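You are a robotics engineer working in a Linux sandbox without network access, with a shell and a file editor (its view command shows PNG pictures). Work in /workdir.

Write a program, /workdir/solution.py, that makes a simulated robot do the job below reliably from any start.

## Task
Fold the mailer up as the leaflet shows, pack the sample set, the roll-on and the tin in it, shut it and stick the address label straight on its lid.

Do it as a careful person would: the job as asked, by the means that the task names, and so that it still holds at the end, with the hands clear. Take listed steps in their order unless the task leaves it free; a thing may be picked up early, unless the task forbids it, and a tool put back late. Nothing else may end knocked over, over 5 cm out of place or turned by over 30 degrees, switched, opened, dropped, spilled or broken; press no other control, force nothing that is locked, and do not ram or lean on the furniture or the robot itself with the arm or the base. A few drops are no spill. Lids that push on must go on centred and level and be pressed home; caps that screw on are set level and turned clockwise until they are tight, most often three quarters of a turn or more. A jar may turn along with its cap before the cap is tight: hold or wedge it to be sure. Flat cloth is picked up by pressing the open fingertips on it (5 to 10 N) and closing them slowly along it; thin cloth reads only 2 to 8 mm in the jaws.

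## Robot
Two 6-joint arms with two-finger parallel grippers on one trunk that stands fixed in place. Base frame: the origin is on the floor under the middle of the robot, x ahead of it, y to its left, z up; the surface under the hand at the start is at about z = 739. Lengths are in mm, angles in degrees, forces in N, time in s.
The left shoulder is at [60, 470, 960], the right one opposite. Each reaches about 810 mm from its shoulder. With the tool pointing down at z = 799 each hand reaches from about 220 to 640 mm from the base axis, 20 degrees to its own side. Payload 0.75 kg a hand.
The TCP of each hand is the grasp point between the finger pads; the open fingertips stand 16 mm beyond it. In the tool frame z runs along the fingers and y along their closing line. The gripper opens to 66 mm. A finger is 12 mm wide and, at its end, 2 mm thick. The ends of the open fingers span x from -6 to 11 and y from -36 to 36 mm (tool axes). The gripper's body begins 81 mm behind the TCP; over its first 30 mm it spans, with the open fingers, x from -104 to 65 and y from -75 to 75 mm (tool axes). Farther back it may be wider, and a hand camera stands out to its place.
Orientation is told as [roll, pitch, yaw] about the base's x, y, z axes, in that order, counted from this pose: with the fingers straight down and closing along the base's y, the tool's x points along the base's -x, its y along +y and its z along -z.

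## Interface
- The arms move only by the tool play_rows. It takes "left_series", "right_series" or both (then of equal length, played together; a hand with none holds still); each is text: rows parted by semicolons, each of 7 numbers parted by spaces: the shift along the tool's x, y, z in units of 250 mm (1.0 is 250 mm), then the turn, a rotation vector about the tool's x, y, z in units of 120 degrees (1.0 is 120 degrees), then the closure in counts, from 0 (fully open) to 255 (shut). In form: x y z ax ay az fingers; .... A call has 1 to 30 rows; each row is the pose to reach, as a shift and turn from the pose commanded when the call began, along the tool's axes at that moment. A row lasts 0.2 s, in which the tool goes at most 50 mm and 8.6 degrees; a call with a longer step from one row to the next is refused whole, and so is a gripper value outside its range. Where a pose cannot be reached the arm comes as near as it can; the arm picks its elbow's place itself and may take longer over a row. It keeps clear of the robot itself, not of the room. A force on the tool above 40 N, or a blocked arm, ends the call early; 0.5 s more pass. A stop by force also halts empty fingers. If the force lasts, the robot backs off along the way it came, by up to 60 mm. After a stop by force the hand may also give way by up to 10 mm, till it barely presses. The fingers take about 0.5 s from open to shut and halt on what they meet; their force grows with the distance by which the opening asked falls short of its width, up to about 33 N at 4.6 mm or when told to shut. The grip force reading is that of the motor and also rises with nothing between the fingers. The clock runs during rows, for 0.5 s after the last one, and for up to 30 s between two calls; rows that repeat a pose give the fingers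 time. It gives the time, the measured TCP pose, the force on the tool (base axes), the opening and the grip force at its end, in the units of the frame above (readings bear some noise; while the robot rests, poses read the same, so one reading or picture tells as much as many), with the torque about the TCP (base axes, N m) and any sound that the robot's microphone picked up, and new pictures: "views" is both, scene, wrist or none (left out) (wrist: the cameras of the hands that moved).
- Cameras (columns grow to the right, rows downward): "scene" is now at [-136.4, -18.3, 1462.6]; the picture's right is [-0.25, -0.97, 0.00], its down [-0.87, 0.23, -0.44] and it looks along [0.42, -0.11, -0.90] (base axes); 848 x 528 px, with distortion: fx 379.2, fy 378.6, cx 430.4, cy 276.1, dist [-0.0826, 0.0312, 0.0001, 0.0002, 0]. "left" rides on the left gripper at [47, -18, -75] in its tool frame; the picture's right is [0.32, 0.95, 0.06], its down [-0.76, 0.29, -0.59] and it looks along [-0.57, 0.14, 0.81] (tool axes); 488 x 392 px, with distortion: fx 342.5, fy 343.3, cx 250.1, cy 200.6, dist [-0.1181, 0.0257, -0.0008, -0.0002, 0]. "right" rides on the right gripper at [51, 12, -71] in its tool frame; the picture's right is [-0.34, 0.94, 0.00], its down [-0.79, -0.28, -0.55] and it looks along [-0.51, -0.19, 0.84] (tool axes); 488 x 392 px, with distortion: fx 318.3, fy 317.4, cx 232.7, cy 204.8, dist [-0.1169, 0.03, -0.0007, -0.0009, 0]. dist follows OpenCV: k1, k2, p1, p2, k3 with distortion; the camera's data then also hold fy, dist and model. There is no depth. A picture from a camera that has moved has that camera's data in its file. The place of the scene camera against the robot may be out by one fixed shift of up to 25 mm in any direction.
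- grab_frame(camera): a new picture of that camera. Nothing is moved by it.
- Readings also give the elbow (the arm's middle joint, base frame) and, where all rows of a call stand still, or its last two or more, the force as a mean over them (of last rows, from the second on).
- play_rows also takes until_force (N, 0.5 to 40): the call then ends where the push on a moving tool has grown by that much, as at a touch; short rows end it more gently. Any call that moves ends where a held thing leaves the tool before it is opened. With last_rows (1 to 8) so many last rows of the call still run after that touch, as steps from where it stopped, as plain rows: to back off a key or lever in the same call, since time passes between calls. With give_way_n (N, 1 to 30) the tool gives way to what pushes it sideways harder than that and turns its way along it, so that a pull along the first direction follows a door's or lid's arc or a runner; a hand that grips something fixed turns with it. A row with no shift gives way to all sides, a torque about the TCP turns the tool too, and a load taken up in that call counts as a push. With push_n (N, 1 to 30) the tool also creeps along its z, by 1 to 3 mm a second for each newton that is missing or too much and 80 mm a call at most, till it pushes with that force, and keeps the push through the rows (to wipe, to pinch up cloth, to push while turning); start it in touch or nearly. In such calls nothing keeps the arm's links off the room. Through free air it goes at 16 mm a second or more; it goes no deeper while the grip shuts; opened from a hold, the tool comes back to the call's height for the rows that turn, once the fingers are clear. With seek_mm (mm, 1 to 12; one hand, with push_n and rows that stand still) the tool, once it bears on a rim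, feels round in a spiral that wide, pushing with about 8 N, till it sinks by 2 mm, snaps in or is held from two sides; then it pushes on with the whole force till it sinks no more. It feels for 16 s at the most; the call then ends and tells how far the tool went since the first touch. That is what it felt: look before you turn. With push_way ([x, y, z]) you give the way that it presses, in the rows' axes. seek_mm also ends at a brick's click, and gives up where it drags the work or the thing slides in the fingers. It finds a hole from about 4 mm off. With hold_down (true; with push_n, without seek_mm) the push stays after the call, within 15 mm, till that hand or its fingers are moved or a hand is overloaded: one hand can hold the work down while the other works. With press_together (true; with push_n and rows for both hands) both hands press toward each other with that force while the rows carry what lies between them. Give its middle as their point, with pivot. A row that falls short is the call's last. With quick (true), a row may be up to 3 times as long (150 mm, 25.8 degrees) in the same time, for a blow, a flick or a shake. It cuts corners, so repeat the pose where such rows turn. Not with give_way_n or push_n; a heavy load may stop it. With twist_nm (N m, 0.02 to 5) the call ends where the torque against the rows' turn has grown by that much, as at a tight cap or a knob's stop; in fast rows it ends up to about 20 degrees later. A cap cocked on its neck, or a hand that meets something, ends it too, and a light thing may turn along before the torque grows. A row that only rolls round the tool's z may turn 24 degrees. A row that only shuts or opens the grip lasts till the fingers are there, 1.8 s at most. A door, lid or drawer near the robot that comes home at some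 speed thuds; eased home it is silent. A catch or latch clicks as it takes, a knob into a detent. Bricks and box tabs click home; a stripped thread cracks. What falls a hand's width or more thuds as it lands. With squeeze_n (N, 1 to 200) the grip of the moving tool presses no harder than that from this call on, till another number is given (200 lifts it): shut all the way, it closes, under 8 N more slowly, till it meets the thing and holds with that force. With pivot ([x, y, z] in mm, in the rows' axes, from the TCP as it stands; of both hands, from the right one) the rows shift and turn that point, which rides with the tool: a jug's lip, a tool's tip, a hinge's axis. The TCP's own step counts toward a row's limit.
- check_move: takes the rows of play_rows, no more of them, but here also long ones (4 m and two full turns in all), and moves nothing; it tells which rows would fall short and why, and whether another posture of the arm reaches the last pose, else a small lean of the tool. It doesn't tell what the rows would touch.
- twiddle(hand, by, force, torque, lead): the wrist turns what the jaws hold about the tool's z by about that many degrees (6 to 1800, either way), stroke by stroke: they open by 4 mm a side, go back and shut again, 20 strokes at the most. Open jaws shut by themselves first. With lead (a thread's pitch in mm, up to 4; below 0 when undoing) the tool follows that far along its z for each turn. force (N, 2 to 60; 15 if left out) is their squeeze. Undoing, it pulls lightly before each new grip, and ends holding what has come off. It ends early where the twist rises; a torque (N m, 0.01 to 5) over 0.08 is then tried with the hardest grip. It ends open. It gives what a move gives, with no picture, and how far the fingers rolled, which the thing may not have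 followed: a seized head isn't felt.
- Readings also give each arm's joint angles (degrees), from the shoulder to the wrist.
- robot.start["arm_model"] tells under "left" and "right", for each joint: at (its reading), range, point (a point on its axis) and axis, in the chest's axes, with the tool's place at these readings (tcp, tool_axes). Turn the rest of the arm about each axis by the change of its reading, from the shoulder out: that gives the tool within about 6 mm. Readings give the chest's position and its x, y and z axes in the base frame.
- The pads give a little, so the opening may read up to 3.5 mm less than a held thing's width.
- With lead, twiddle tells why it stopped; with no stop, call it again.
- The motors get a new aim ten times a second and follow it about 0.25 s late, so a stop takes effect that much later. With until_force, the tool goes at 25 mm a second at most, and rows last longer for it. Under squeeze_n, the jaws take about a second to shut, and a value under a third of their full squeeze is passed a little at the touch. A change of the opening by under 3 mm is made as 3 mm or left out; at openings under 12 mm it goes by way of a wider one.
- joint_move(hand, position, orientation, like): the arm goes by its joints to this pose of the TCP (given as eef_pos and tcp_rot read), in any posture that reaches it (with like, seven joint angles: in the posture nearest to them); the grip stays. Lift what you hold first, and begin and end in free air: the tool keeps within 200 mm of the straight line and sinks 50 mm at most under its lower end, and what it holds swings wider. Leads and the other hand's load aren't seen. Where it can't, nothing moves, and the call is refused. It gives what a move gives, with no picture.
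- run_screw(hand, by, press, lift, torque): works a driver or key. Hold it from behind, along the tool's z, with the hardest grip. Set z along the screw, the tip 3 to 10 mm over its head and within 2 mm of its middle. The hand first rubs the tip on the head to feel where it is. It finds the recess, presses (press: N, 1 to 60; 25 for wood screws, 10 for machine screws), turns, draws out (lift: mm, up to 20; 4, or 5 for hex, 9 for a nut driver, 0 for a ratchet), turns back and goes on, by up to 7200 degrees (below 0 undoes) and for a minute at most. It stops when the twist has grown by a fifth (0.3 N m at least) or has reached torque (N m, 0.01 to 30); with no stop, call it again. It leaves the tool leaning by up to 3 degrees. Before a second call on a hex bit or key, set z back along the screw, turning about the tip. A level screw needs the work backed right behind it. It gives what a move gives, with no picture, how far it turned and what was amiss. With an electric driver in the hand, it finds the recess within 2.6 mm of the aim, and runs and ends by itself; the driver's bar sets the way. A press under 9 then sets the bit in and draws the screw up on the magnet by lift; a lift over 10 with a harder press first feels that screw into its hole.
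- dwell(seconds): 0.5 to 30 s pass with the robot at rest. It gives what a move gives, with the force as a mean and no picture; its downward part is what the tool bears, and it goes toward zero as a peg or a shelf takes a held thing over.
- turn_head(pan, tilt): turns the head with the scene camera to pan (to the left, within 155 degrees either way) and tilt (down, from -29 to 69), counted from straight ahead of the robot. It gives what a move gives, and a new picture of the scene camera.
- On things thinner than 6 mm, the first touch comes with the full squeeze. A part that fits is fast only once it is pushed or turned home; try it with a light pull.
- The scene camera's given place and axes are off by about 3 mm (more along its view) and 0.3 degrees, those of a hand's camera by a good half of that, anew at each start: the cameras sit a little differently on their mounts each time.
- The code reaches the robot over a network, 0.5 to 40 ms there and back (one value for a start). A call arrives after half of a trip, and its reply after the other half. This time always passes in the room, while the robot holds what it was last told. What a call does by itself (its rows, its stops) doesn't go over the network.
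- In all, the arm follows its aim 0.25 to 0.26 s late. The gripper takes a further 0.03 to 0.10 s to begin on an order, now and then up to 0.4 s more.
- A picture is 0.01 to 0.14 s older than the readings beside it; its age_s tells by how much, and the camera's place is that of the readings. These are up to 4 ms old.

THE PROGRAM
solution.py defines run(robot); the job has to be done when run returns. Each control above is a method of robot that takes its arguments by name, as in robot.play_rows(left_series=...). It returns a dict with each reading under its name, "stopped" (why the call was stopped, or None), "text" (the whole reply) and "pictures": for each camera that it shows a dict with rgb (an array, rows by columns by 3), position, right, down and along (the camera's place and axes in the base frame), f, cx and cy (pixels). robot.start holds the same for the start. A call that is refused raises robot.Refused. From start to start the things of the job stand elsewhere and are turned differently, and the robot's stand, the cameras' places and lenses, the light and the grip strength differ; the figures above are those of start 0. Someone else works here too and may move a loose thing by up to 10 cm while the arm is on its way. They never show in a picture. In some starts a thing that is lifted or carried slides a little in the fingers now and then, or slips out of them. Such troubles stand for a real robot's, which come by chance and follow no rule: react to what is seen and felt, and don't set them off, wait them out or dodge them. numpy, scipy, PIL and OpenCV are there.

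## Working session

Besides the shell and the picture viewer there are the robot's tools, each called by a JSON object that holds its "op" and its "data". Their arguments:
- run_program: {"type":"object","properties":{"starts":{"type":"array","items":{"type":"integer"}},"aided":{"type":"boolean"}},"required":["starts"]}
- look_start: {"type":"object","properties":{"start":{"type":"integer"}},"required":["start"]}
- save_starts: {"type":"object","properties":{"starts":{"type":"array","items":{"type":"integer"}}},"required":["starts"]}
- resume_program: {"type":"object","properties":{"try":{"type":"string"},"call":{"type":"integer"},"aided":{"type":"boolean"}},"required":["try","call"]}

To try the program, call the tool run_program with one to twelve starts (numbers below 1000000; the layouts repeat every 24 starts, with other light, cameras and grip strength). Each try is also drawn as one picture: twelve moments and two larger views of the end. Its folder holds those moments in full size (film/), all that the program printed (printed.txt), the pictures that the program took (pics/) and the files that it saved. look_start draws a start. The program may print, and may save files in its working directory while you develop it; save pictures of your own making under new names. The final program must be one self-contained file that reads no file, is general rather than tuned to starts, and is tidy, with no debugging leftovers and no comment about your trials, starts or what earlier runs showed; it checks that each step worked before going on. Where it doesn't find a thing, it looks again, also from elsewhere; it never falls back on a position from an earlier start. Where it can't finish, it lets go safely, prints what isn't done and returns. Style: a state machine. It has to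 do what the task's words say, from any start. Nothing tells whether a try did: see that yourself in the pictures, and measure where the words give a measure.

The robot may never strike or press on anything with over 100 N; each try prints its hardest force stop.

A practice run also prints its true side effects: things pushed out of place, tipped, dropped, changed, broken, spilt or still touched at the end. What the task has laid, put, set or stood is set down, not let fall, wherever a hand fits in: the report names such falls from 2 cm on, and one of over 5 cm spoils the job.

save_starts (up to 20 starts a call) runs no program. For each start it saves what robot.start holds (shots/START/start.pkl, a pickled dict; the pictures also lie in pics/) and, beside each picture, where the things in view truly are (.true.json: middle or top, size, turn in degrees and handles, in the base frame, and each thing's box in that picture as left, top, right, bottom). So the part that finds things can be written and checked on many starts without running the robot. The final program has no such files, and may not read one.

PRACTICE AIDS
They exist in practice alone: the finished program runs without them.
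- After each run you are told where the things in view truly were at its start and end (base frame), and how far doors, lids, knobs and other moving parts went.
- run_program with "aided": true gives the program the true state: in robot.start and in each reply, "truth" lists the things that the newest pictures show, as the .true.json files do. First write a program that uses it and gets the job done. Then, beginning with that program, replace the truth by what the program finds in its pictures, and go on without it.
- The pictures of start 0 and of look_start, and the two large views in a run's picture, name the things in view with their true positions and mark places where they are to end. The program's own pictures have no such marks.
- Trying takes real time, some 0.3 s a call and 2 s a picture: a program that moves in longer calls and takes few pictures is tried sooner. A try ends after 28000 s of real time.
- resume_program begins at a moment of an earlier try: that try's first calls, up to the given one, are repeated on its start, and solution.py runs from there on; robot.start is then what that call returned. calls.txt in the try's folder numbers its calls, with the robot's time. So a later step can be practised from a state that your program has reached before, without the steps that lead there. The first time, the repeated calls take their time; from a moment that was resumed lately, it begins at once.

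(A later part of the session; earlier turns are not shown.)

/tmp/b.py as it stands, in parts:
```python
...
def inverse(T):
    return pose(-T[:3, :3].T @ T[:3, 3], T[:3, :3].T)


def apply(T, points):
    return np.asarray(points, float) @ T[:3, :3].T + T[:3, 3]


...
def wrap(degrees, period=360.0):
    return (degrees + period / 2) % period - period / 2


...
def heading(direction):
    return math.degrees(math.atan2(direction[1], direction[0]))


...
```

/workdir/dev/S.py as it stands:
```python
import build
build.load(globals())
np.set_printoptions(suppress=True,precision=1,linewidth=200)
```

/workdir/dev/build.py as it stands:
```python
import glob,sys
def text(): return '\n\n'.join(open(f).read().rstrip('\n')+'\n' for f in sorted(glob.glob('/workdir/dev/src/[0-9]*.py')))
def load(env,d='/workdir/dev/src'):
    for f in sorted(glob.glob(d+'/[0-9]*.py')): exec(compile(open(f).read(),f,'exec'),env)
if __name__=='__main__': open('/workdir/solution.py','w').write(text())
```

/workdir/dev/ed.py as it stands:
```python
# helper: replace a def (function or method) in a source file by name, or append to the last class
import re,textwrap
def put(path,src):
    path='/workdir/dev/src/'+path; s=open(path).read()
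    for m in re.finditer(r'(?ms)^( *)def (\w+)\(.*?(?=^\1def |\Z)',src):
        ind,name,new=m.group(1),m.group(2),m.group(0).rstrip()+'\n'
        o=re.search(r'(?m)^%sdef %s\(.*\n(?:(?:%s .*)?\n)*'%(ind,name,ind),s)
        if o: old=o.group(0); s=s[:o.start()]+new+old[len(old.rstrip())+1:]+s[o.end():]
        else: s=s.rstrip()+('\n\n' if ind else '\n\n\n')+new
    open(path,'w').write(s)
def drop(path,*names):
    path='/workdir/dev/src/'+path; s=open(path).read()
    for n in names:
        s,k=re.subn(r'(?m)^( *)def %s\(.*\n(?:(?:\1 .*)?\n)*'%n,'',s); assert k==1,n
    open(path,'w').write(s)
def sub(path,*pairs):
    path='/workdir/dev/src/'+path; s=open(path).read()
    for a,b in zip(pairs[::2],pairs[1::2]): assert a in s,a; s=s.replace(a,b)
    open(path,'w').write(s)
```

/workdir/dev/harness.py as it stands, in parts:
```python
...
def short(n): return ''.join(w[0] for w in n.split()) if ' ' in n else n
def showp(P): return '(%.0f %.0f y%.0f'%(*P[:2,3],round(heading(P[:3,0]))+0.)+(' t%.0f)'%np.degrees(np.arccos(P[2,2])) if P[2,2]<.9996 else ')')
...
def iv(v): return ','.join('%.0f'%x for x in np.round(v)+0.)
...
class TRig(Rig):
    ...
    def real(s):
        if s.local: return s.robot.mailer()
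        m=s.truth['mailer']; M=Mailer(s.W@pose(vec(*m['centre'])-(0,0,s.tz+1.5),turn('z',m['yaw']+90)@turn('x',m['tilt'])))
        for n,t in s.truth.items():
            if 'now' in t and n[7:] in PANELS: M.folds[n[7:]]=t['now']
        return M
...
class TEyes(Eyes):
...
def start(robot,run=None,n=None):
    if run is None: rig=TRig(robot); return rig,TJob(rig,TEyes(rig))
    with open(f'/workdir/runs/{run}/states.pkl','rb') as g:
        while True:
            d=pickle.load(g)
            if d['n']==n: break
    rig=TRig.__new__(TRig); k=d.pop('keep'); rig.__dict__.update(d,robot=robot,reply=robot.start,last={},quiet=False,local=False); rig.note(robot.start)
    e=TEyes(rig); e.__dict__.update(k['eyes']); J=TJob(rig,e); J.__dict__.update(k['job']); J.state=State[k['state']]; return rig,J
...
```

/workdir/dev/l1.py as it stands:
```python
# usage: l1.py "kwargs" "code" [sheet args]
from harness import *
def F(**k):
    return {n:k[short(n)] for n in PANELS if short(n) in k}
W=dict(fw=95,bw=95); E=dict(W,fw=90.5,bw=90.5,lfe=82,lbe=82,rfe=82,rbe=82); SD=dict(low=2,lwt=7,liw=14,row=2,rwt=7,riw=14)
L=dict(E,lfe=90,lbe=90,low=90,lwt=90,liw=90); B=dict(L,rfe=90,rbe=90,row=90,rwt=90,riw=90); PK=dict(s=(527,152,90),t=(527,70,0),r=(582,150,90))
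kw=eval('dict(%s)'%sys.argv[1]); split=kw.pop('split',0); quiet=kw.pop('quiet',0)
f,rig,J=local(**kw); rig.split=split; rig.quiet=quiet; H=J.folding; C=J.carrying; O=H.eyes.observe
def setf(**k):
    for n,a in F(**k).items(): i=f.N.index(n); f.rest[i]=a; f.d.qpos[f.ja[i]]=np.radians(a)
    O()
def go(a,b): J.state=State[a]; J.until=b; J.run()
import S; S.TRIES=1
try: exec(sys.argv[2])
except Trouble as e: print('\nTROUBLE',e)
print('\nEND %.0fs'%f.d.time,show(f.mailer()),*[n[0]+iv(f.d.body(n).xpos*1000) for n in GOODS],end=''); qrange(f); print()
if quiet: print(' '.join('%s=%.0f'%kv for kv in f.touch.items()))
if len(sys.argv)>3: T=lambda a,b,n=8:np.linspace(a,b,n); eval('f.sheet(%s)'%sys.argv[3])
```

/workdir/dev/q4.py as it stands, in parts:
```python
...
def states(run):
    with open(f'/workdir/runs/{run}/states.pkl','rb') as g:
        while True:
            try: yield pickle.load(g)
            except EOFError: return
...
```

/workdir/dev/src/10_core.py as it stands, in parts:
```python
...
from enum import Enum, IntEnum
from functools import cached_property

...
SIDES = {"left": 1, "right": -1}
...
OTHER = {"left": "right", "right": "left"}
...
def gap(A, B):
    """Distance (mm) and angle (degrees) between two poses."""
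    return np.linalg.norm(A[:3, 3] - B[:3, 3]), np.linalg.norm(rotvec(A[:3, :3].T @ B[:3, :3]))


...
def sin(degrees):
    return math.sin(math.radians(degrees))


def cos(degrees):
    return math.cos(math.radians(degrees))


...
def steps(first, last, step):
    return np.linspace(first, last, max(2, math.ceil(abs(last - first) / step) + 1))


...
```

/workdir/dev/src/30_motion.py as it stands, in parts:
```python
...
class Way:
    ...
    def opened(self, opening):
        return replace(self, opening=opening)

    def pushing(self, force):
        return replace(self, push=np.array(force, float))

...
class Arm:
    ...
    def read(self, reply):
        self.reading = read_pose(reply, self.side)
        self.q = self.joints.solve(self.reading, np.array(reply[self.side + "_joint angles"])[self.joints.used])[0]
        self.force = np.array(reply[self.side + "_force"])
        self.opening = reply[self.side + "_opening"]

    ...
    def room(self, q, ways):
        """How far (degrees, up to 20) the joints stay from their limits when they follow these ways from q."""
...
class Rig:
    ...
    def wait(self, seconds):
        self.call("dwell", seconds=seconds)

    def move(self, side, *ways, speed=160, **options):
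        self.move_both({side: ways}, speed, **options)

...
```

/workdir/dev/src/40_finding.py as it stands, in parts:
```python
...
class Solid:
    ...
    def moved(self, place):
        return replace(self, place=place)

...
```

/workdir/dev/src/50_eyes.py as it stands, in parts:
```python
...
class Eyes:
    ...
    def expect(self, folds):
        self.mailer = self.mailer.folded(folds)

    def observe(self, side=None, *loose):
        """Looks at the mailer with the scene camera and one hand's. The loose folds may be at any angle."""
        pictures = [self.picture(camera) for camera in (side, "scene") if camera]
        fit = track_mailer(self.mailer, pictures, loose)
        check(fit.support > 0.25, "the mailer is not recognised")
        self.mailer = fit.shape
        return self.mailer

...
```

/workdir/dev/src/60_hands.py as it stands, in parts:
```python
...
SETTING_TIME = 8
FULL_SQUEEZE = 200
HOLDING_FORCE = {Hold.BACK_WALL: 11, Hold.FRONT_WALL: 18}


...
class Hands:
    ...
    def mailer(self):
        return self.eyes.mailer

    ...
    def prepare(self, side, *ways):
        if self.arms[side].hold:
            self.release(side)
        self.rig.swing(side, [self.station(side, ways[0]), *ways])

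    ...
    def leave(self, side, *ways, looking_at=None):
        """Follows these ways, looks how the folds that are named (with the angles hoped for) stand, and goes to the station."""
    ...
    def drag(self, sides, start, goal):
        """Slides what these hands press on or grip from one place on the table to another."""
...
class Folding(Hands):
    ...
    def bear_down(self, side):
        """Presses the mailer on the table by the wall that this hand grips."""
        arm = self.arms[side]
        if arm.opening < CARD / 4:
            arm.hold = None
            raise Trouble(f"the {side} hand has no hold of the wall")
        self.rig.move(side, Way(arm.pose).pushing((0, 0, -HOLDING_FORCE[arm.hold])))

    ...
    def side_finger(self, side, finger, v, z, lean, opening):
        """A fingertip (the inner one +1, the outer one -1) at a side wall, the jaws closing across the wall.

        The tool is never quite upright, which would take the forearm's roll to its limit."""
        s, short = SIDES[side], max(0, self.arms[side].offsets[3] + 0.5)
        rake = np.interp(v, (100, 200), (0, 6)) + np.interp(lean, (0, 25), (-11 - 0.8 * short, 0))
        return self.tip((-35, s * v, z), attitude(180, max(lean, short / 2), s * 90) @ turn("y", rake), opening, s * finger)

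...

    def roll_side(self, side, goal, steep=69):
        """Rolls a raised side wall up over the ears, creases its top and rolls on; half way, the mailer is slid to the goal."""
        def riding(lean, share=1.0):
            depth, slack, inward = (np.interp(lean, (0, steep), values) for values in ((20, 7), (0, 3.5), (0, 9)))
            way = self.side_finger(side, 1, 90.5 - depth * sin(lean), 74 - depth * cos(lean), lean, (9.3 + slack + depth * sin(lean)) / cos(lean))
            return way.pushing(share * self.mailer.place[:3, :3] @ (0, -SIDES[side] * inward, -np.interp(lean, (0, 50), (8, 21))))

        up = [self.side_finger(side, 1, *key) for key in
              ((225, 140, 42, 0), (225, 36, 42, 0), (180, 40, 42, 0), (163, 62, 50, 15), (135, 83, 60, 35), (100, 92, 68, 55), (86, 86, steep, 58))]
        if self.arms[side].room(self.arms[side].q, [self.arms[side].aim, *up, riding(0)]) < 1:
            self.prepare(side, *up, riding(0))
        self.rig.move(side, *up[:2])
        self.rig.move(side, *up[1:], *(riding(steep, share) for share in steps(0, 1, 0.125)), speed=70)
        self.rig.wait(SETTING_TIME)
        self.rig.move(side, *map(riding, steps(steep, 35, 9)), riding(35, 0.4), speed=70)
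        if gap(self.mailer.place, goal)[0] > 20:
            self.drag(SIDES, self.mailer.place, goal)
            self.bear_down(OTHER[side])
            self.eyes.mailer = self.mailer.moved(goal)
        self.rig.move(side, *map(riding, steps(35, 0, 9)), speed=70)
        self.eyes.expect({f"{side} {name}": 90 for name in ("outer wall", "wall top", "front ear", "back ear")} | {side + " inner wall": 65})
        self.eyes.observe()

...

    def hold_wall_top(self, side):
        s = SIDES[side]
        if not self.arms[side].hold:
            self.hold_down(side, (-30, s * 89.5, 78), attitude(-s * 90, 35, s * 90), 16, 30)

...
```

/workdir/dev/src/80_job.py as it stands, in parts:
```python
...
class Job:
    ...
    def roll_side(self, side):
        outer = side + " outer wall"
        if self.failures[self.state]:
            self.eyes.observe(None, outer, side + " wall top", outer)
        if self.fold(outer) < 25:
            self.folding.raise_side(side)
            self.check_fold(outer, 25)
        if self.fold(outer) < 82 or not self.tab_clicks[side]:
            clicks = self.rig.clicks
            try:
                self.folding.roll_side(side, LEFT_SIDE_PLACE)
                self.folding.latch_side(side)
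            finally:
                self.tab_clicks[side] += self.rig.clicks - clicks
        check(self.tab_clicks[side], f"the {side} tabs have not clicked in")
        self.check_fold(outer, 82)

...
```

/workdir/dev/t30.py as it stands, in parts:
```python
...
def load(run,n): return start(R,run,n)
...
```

View /workdir/runs/061_start1/film.png

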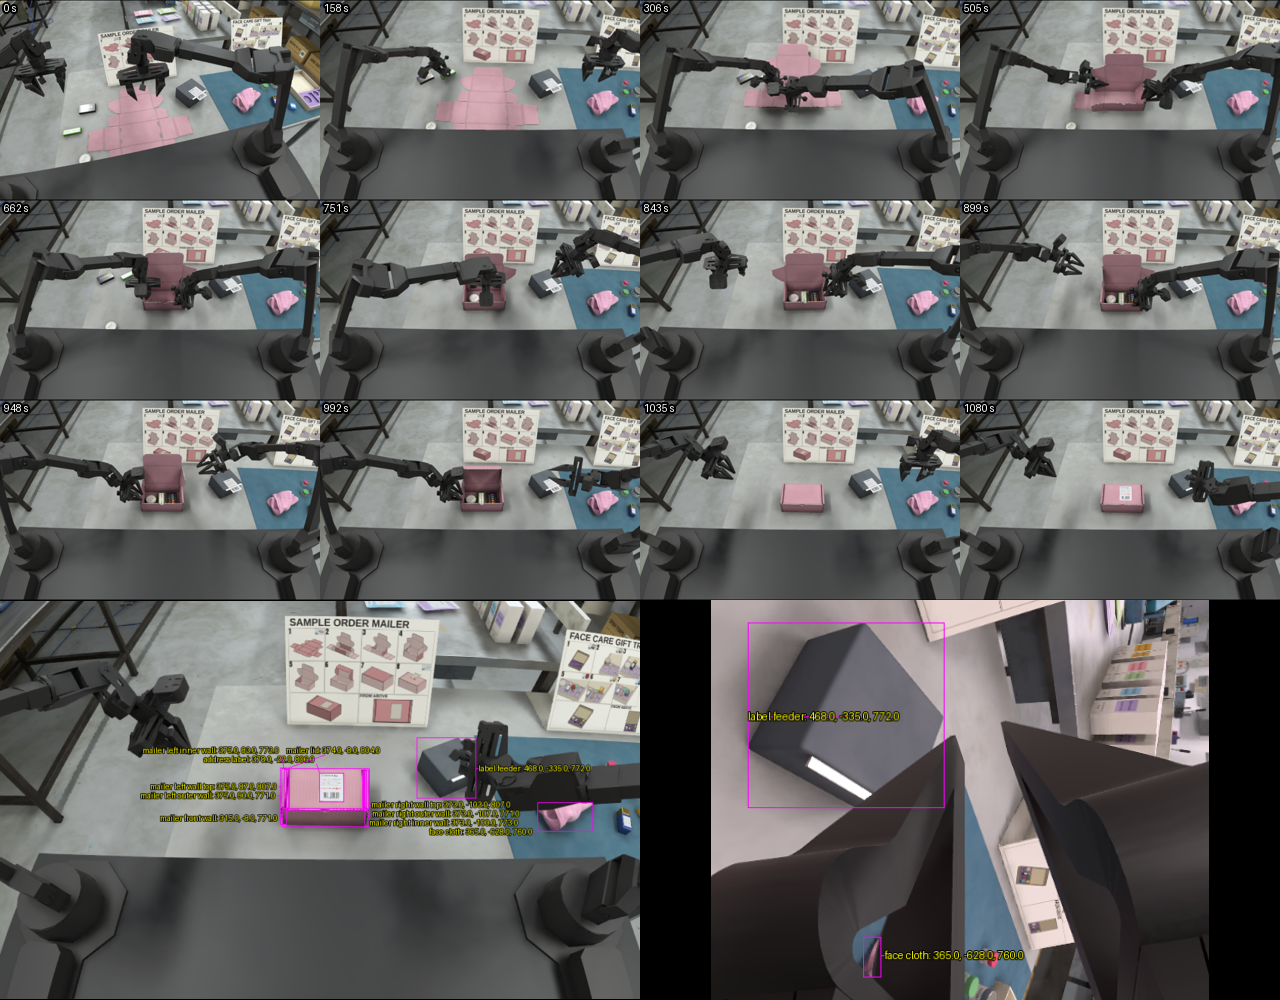

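```bash
cd /workdir/dev; cat > e_.py <<'EOF'
from ed import *
sub('60_hands.py','''    def roll_side(self, side, goal, steep=69):''','''    def riding(self, side, lean, share=1.0):
        """The inner finger's pad on the inner edge of a side wall's top, with a share of the force that creases it."""
        depth, slack, inward = (np.interp(lean, (0, RIDING_LEAN), values) for values in ((20, 7), (0, 3.5), (0, 9)))
        way = self.side_finger(side, 1, 90.5 - depth * sin(lean), 74 - depth * cos(lean), lean, (9.3 + slack + depth * sin(lean)) / cos(lean))
        return way.pushing(share * self.mailer.place[:3, :3] @ (0, -SIDES[side] * inward, -np.interp(lean, (0, 50), (8, 21))))

    def roll_side(self, side, goal):''','FULL_SQUEEZE = 200\n','FULL_SQUEEZE = 200\nRIDING_LEAN = 69\n')
put('60_hands.py','''
    def roll_side(self, side, goal):
        """Rolls a raised side wall up over the ears, creases its top and rolls on; half way, the mailer is slid to the goal."""
        arm, riding = self.arms[side], partial(self.riding, side)
        up = [self.side_finger(side, 1, *key) for key in ((225, 140, 42, 0), (225, 36, 42, 0), (180, 40, 42, 0), (163, 62, 50, 15),
                                                          (135, 83, 60, 35), (100, 92, 68, 55), (86, 86, RIDING_LEAN, 58))]
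        if arm.room(arm.q, [arm.aim, *up, riding(0)]) < 1:
            self.prepare(side, *up, riding(0))
        self.rig.move(side, *up[:2])
        self.rig.move(side, *up[1:], *(riding(RIDING_LEAN, share) for share in steps(0, 1, 0.125)), speed=70)
        self.rig.wait(SETTING_TIME)
        self.rig.move(side, *map(riding, steps(RIDING_LEAN, 35, 9)), riding(35, 0.4), speed=70)
        if gap(self.mailer.place, goal)[0] > 20:
            self.drag(SIDES, self.mailer.place, goal)
            self.bear_down(OTHER[side])
            self.eyes.mailer = self.mailer.moved(goal)
        self.rig.move(side, *map(riding, steps(35, 0, 9)), speed=70)
        self.eyes.expect({f"{side} {name}": 90 for name in ("outer wall", "wall top", "front ear", "back ear")} | {side + " inner wall": 65})
        self.eyes.observe()

    def latch_side(self, side):
        """Squeezes the inner wall's foot out to its slots and works the wall down till the tabs click in."""
        arm, clicks = self.arms[side], self.rig.clicks

        def clamp(z, opening):
            return self.side_finger(side, -1, 99.8, z, 0, opening)

        self.rig.move(side, clamp(60, 22), clamp(40, 30), clamp(12, 38), speed=50)
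        self.rig.move(side, clamp(13, 20), clamp(15, 9), clamp(16, 9).opened(0), speed=15)
        self.rig.wait(SETTING_TIME / 2)
        self.rig.move(side, clamp(15, 11).opened(16), clamp(35, 11).opened(16), speed=40)
        for squeeze in (15, 10, 7):
            if self.rig.clicks == clicks:
                self.rig.move(side, clamp(35, 11).opened(16), clamp(35, 9).opened(0), squeeze_n=squeeze)
                for force in (20, 28):
                    self.rig.move(side, Way(arm.pose).pushing((0, 0, -force)), speed=40)
                self.rig.move(side, Way(arm.pose), Way(arm.pose, 16), squeeze_n=FULL_SQUEEZE)
''')
sub('60_hands.py','''    def hold_wall_top(''','''    def seat_side(self, side):
        """Presses a side wall's top down till the tabs are fully home, and lets go of the wall."""
        lift = [self.side_finger(side, 1, *key) for key in ((86, 80, 0, 20), (86, 84, 35, 35), (86, 82, RIDING_LEAN, 58))]
        self.rig.move(side, *lift, *(self.riding(side, RIDING_LEAN, share) for share in steps(0, 1, 0.125)), speed=70)
        self.rig.wait(SETTING_TIME / 2)
        self.eyes.expect({side + " wall top": 86, side + " inner wall": 94})
        away = [self.side_finger(side, 1, *key) for key in ((95, 105, 50, 58), (110, 140, 25, 58))]
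        self.leave(side, lift[-1], *away, looking_at={side + " outer wall": 90})

    def hold_wall_top(''')
sub('10_core.py','import cached_property','import cached_property, partial')
sub('80_job.py','''                self.folding.latch_side(side)
''','''                if self.rig.clicks == clicks:
                    self.folding.latch_side(side)
                self.folding.seat_side(side)
''')
EOF
python3 e_.py; python3 l1.py "k=0,place=(385,-10,0),folds=F(**dict(B,lwt=80,liw=99)),items=PK" "H.hold_front_wall(); H.prepare('left',H.side_finger('left',1,225,140,42,0),H.riding('left',69),H.riding('left',0)); rig.move('left',H.side_finger('left',1,86,120,0,20),H.side_finger('left',1,86,40,0,18)); O(); H.seat_side('left')" | cut -c1-170 | tail -9; grep -a -h "heard" ../runs/0{58,59,61}*/out.txt | grep -a -o "[a-z_]*:[0-9]* .*heard': '[^']*'" | sed "s/ .*heard'://; s/:[0-9]*//" | sort | uniq -c
```

```text
  4 6s bear_down:305 (383 -11 y0) |   [R lag 1,-1,0 F 2,-5,34 o3]
  5 9s <module>:1 (386 -18 y-1) fw:90 |   q 14,-8,127,-129,-53,-12
#! left <module>:1 room j4 4 jump 12
  6 11s <module>:1 (392 -24 y-4) fw:91 | L.f+:lwt=54  STOPPED force [L lag 0,0,0 F 9,7,54 o18]
TROUBLE the move was stopped: force

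END 11s (392 -24 y-4) fw:91 bw:91 low:90 lwt:90 liw:90 lfe:90 lbe:90 row:90 rwt:90 riw:90 rfe:90 rbe:90 s527,152,0 r582,150,0 t527,70,0
 left [  14.   -9.   72. -171.  -79.  -13.] [ 49.  40. 127.   0.  80.  47.] min|j5| 50.0
 right [20. -6. 95.  0. 31. 40.] [ 52.  31. 117.  27.  80. 124.] min|j5| 31.0
     18 latch_side 'click, click'
      1 pack 'thud'
      1 roll_side 'click, click'
```

```bash
cd /workdir/dev; cat > exp.py <<'EOF'
import S; S.TRIES=3; TEyes.cheat=False
rig,J=start(robot); J.run(); print('\nEND',J.state)
EOF
cat > fin <<'EOF'
#!/usr/bin/env python3
# final true state of runs
import sys,glob; sys.path.insert(0,'/workdir/dev')
from harness import *
for run in sorted(glob.glob('/workdir/runs/%s*'%sys.argv[1]),key=lambda r:int(r.split('start')[1])):
    with open(run+'/states.pkl','rb') as g:
        try:
            while True: d=pickle.load(g)
        except EOFError: pass
    r=TRig.__new__(TRig); r.__dict__.update(d,local=False); M=r.real(); o=[]
    for n in (*GOODS,'address label'):
        t=r.truth[n]; o.append('%s(%s y%.0f t%.0f)'%(n[0],iv(apply(inverse(M.place),apply(r.W,t['centre'])-(0,0,r.tz))),wrap(t['yaw']-heading(M.place[:3,0])+90*(n not in GOODS),180),t['tilt']))
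    txt=open(run+'/out.txt',errors='ignore').read()
    print(run[14:],showp(M.place),*('%s:%.0f'%(short(n),a) for n,a in M.folds.items() if abs(a-90)>3 and n!='floor'),*o,'thuds',txt.count('thud'),'stops',txt.count('STOPPED'))
EOF
chmod +x fin; ./fin 061
```

```text
061_start1 (373 -10 y-1) lwt:80 liw:99 rwt:82 riw:97 s(4,-51,10 y3 t0) r(-1,3,12 y0 t0) t(1,54,10 y-36 t0) a(2,-14,72 y0 t2) thuds 0 stops 0
061_start2 (377 -13 y0) lwt:81 liw:99 rwt:80 riw:99 s(1,-47,12 y4 t0) r(-4,47,12 y-1 t0) t(-1,4,18 y-25 t19) a(1,-15,72 y0 t2) thuds 0 stops 0
061_start3 (385 -19 y-1) lwt:82 liw:98 rwt:80 riw:99 s(4,-46,10 y6 t0) r(-2,50,10 y-1 t0) t(4,4,18 y-3 t20) a(1,-17,72 y0 t2) thuds 0 stops 0
061_start6 (368 -6 y1) lwt:82 liw:98 llw:93 s(4,-52,10 y5 t0) r(2,3,10 y6 t0) t(4,57,10 y48 t0) a(2,-15,72 y0 t2) thuds 0 stops 0
```

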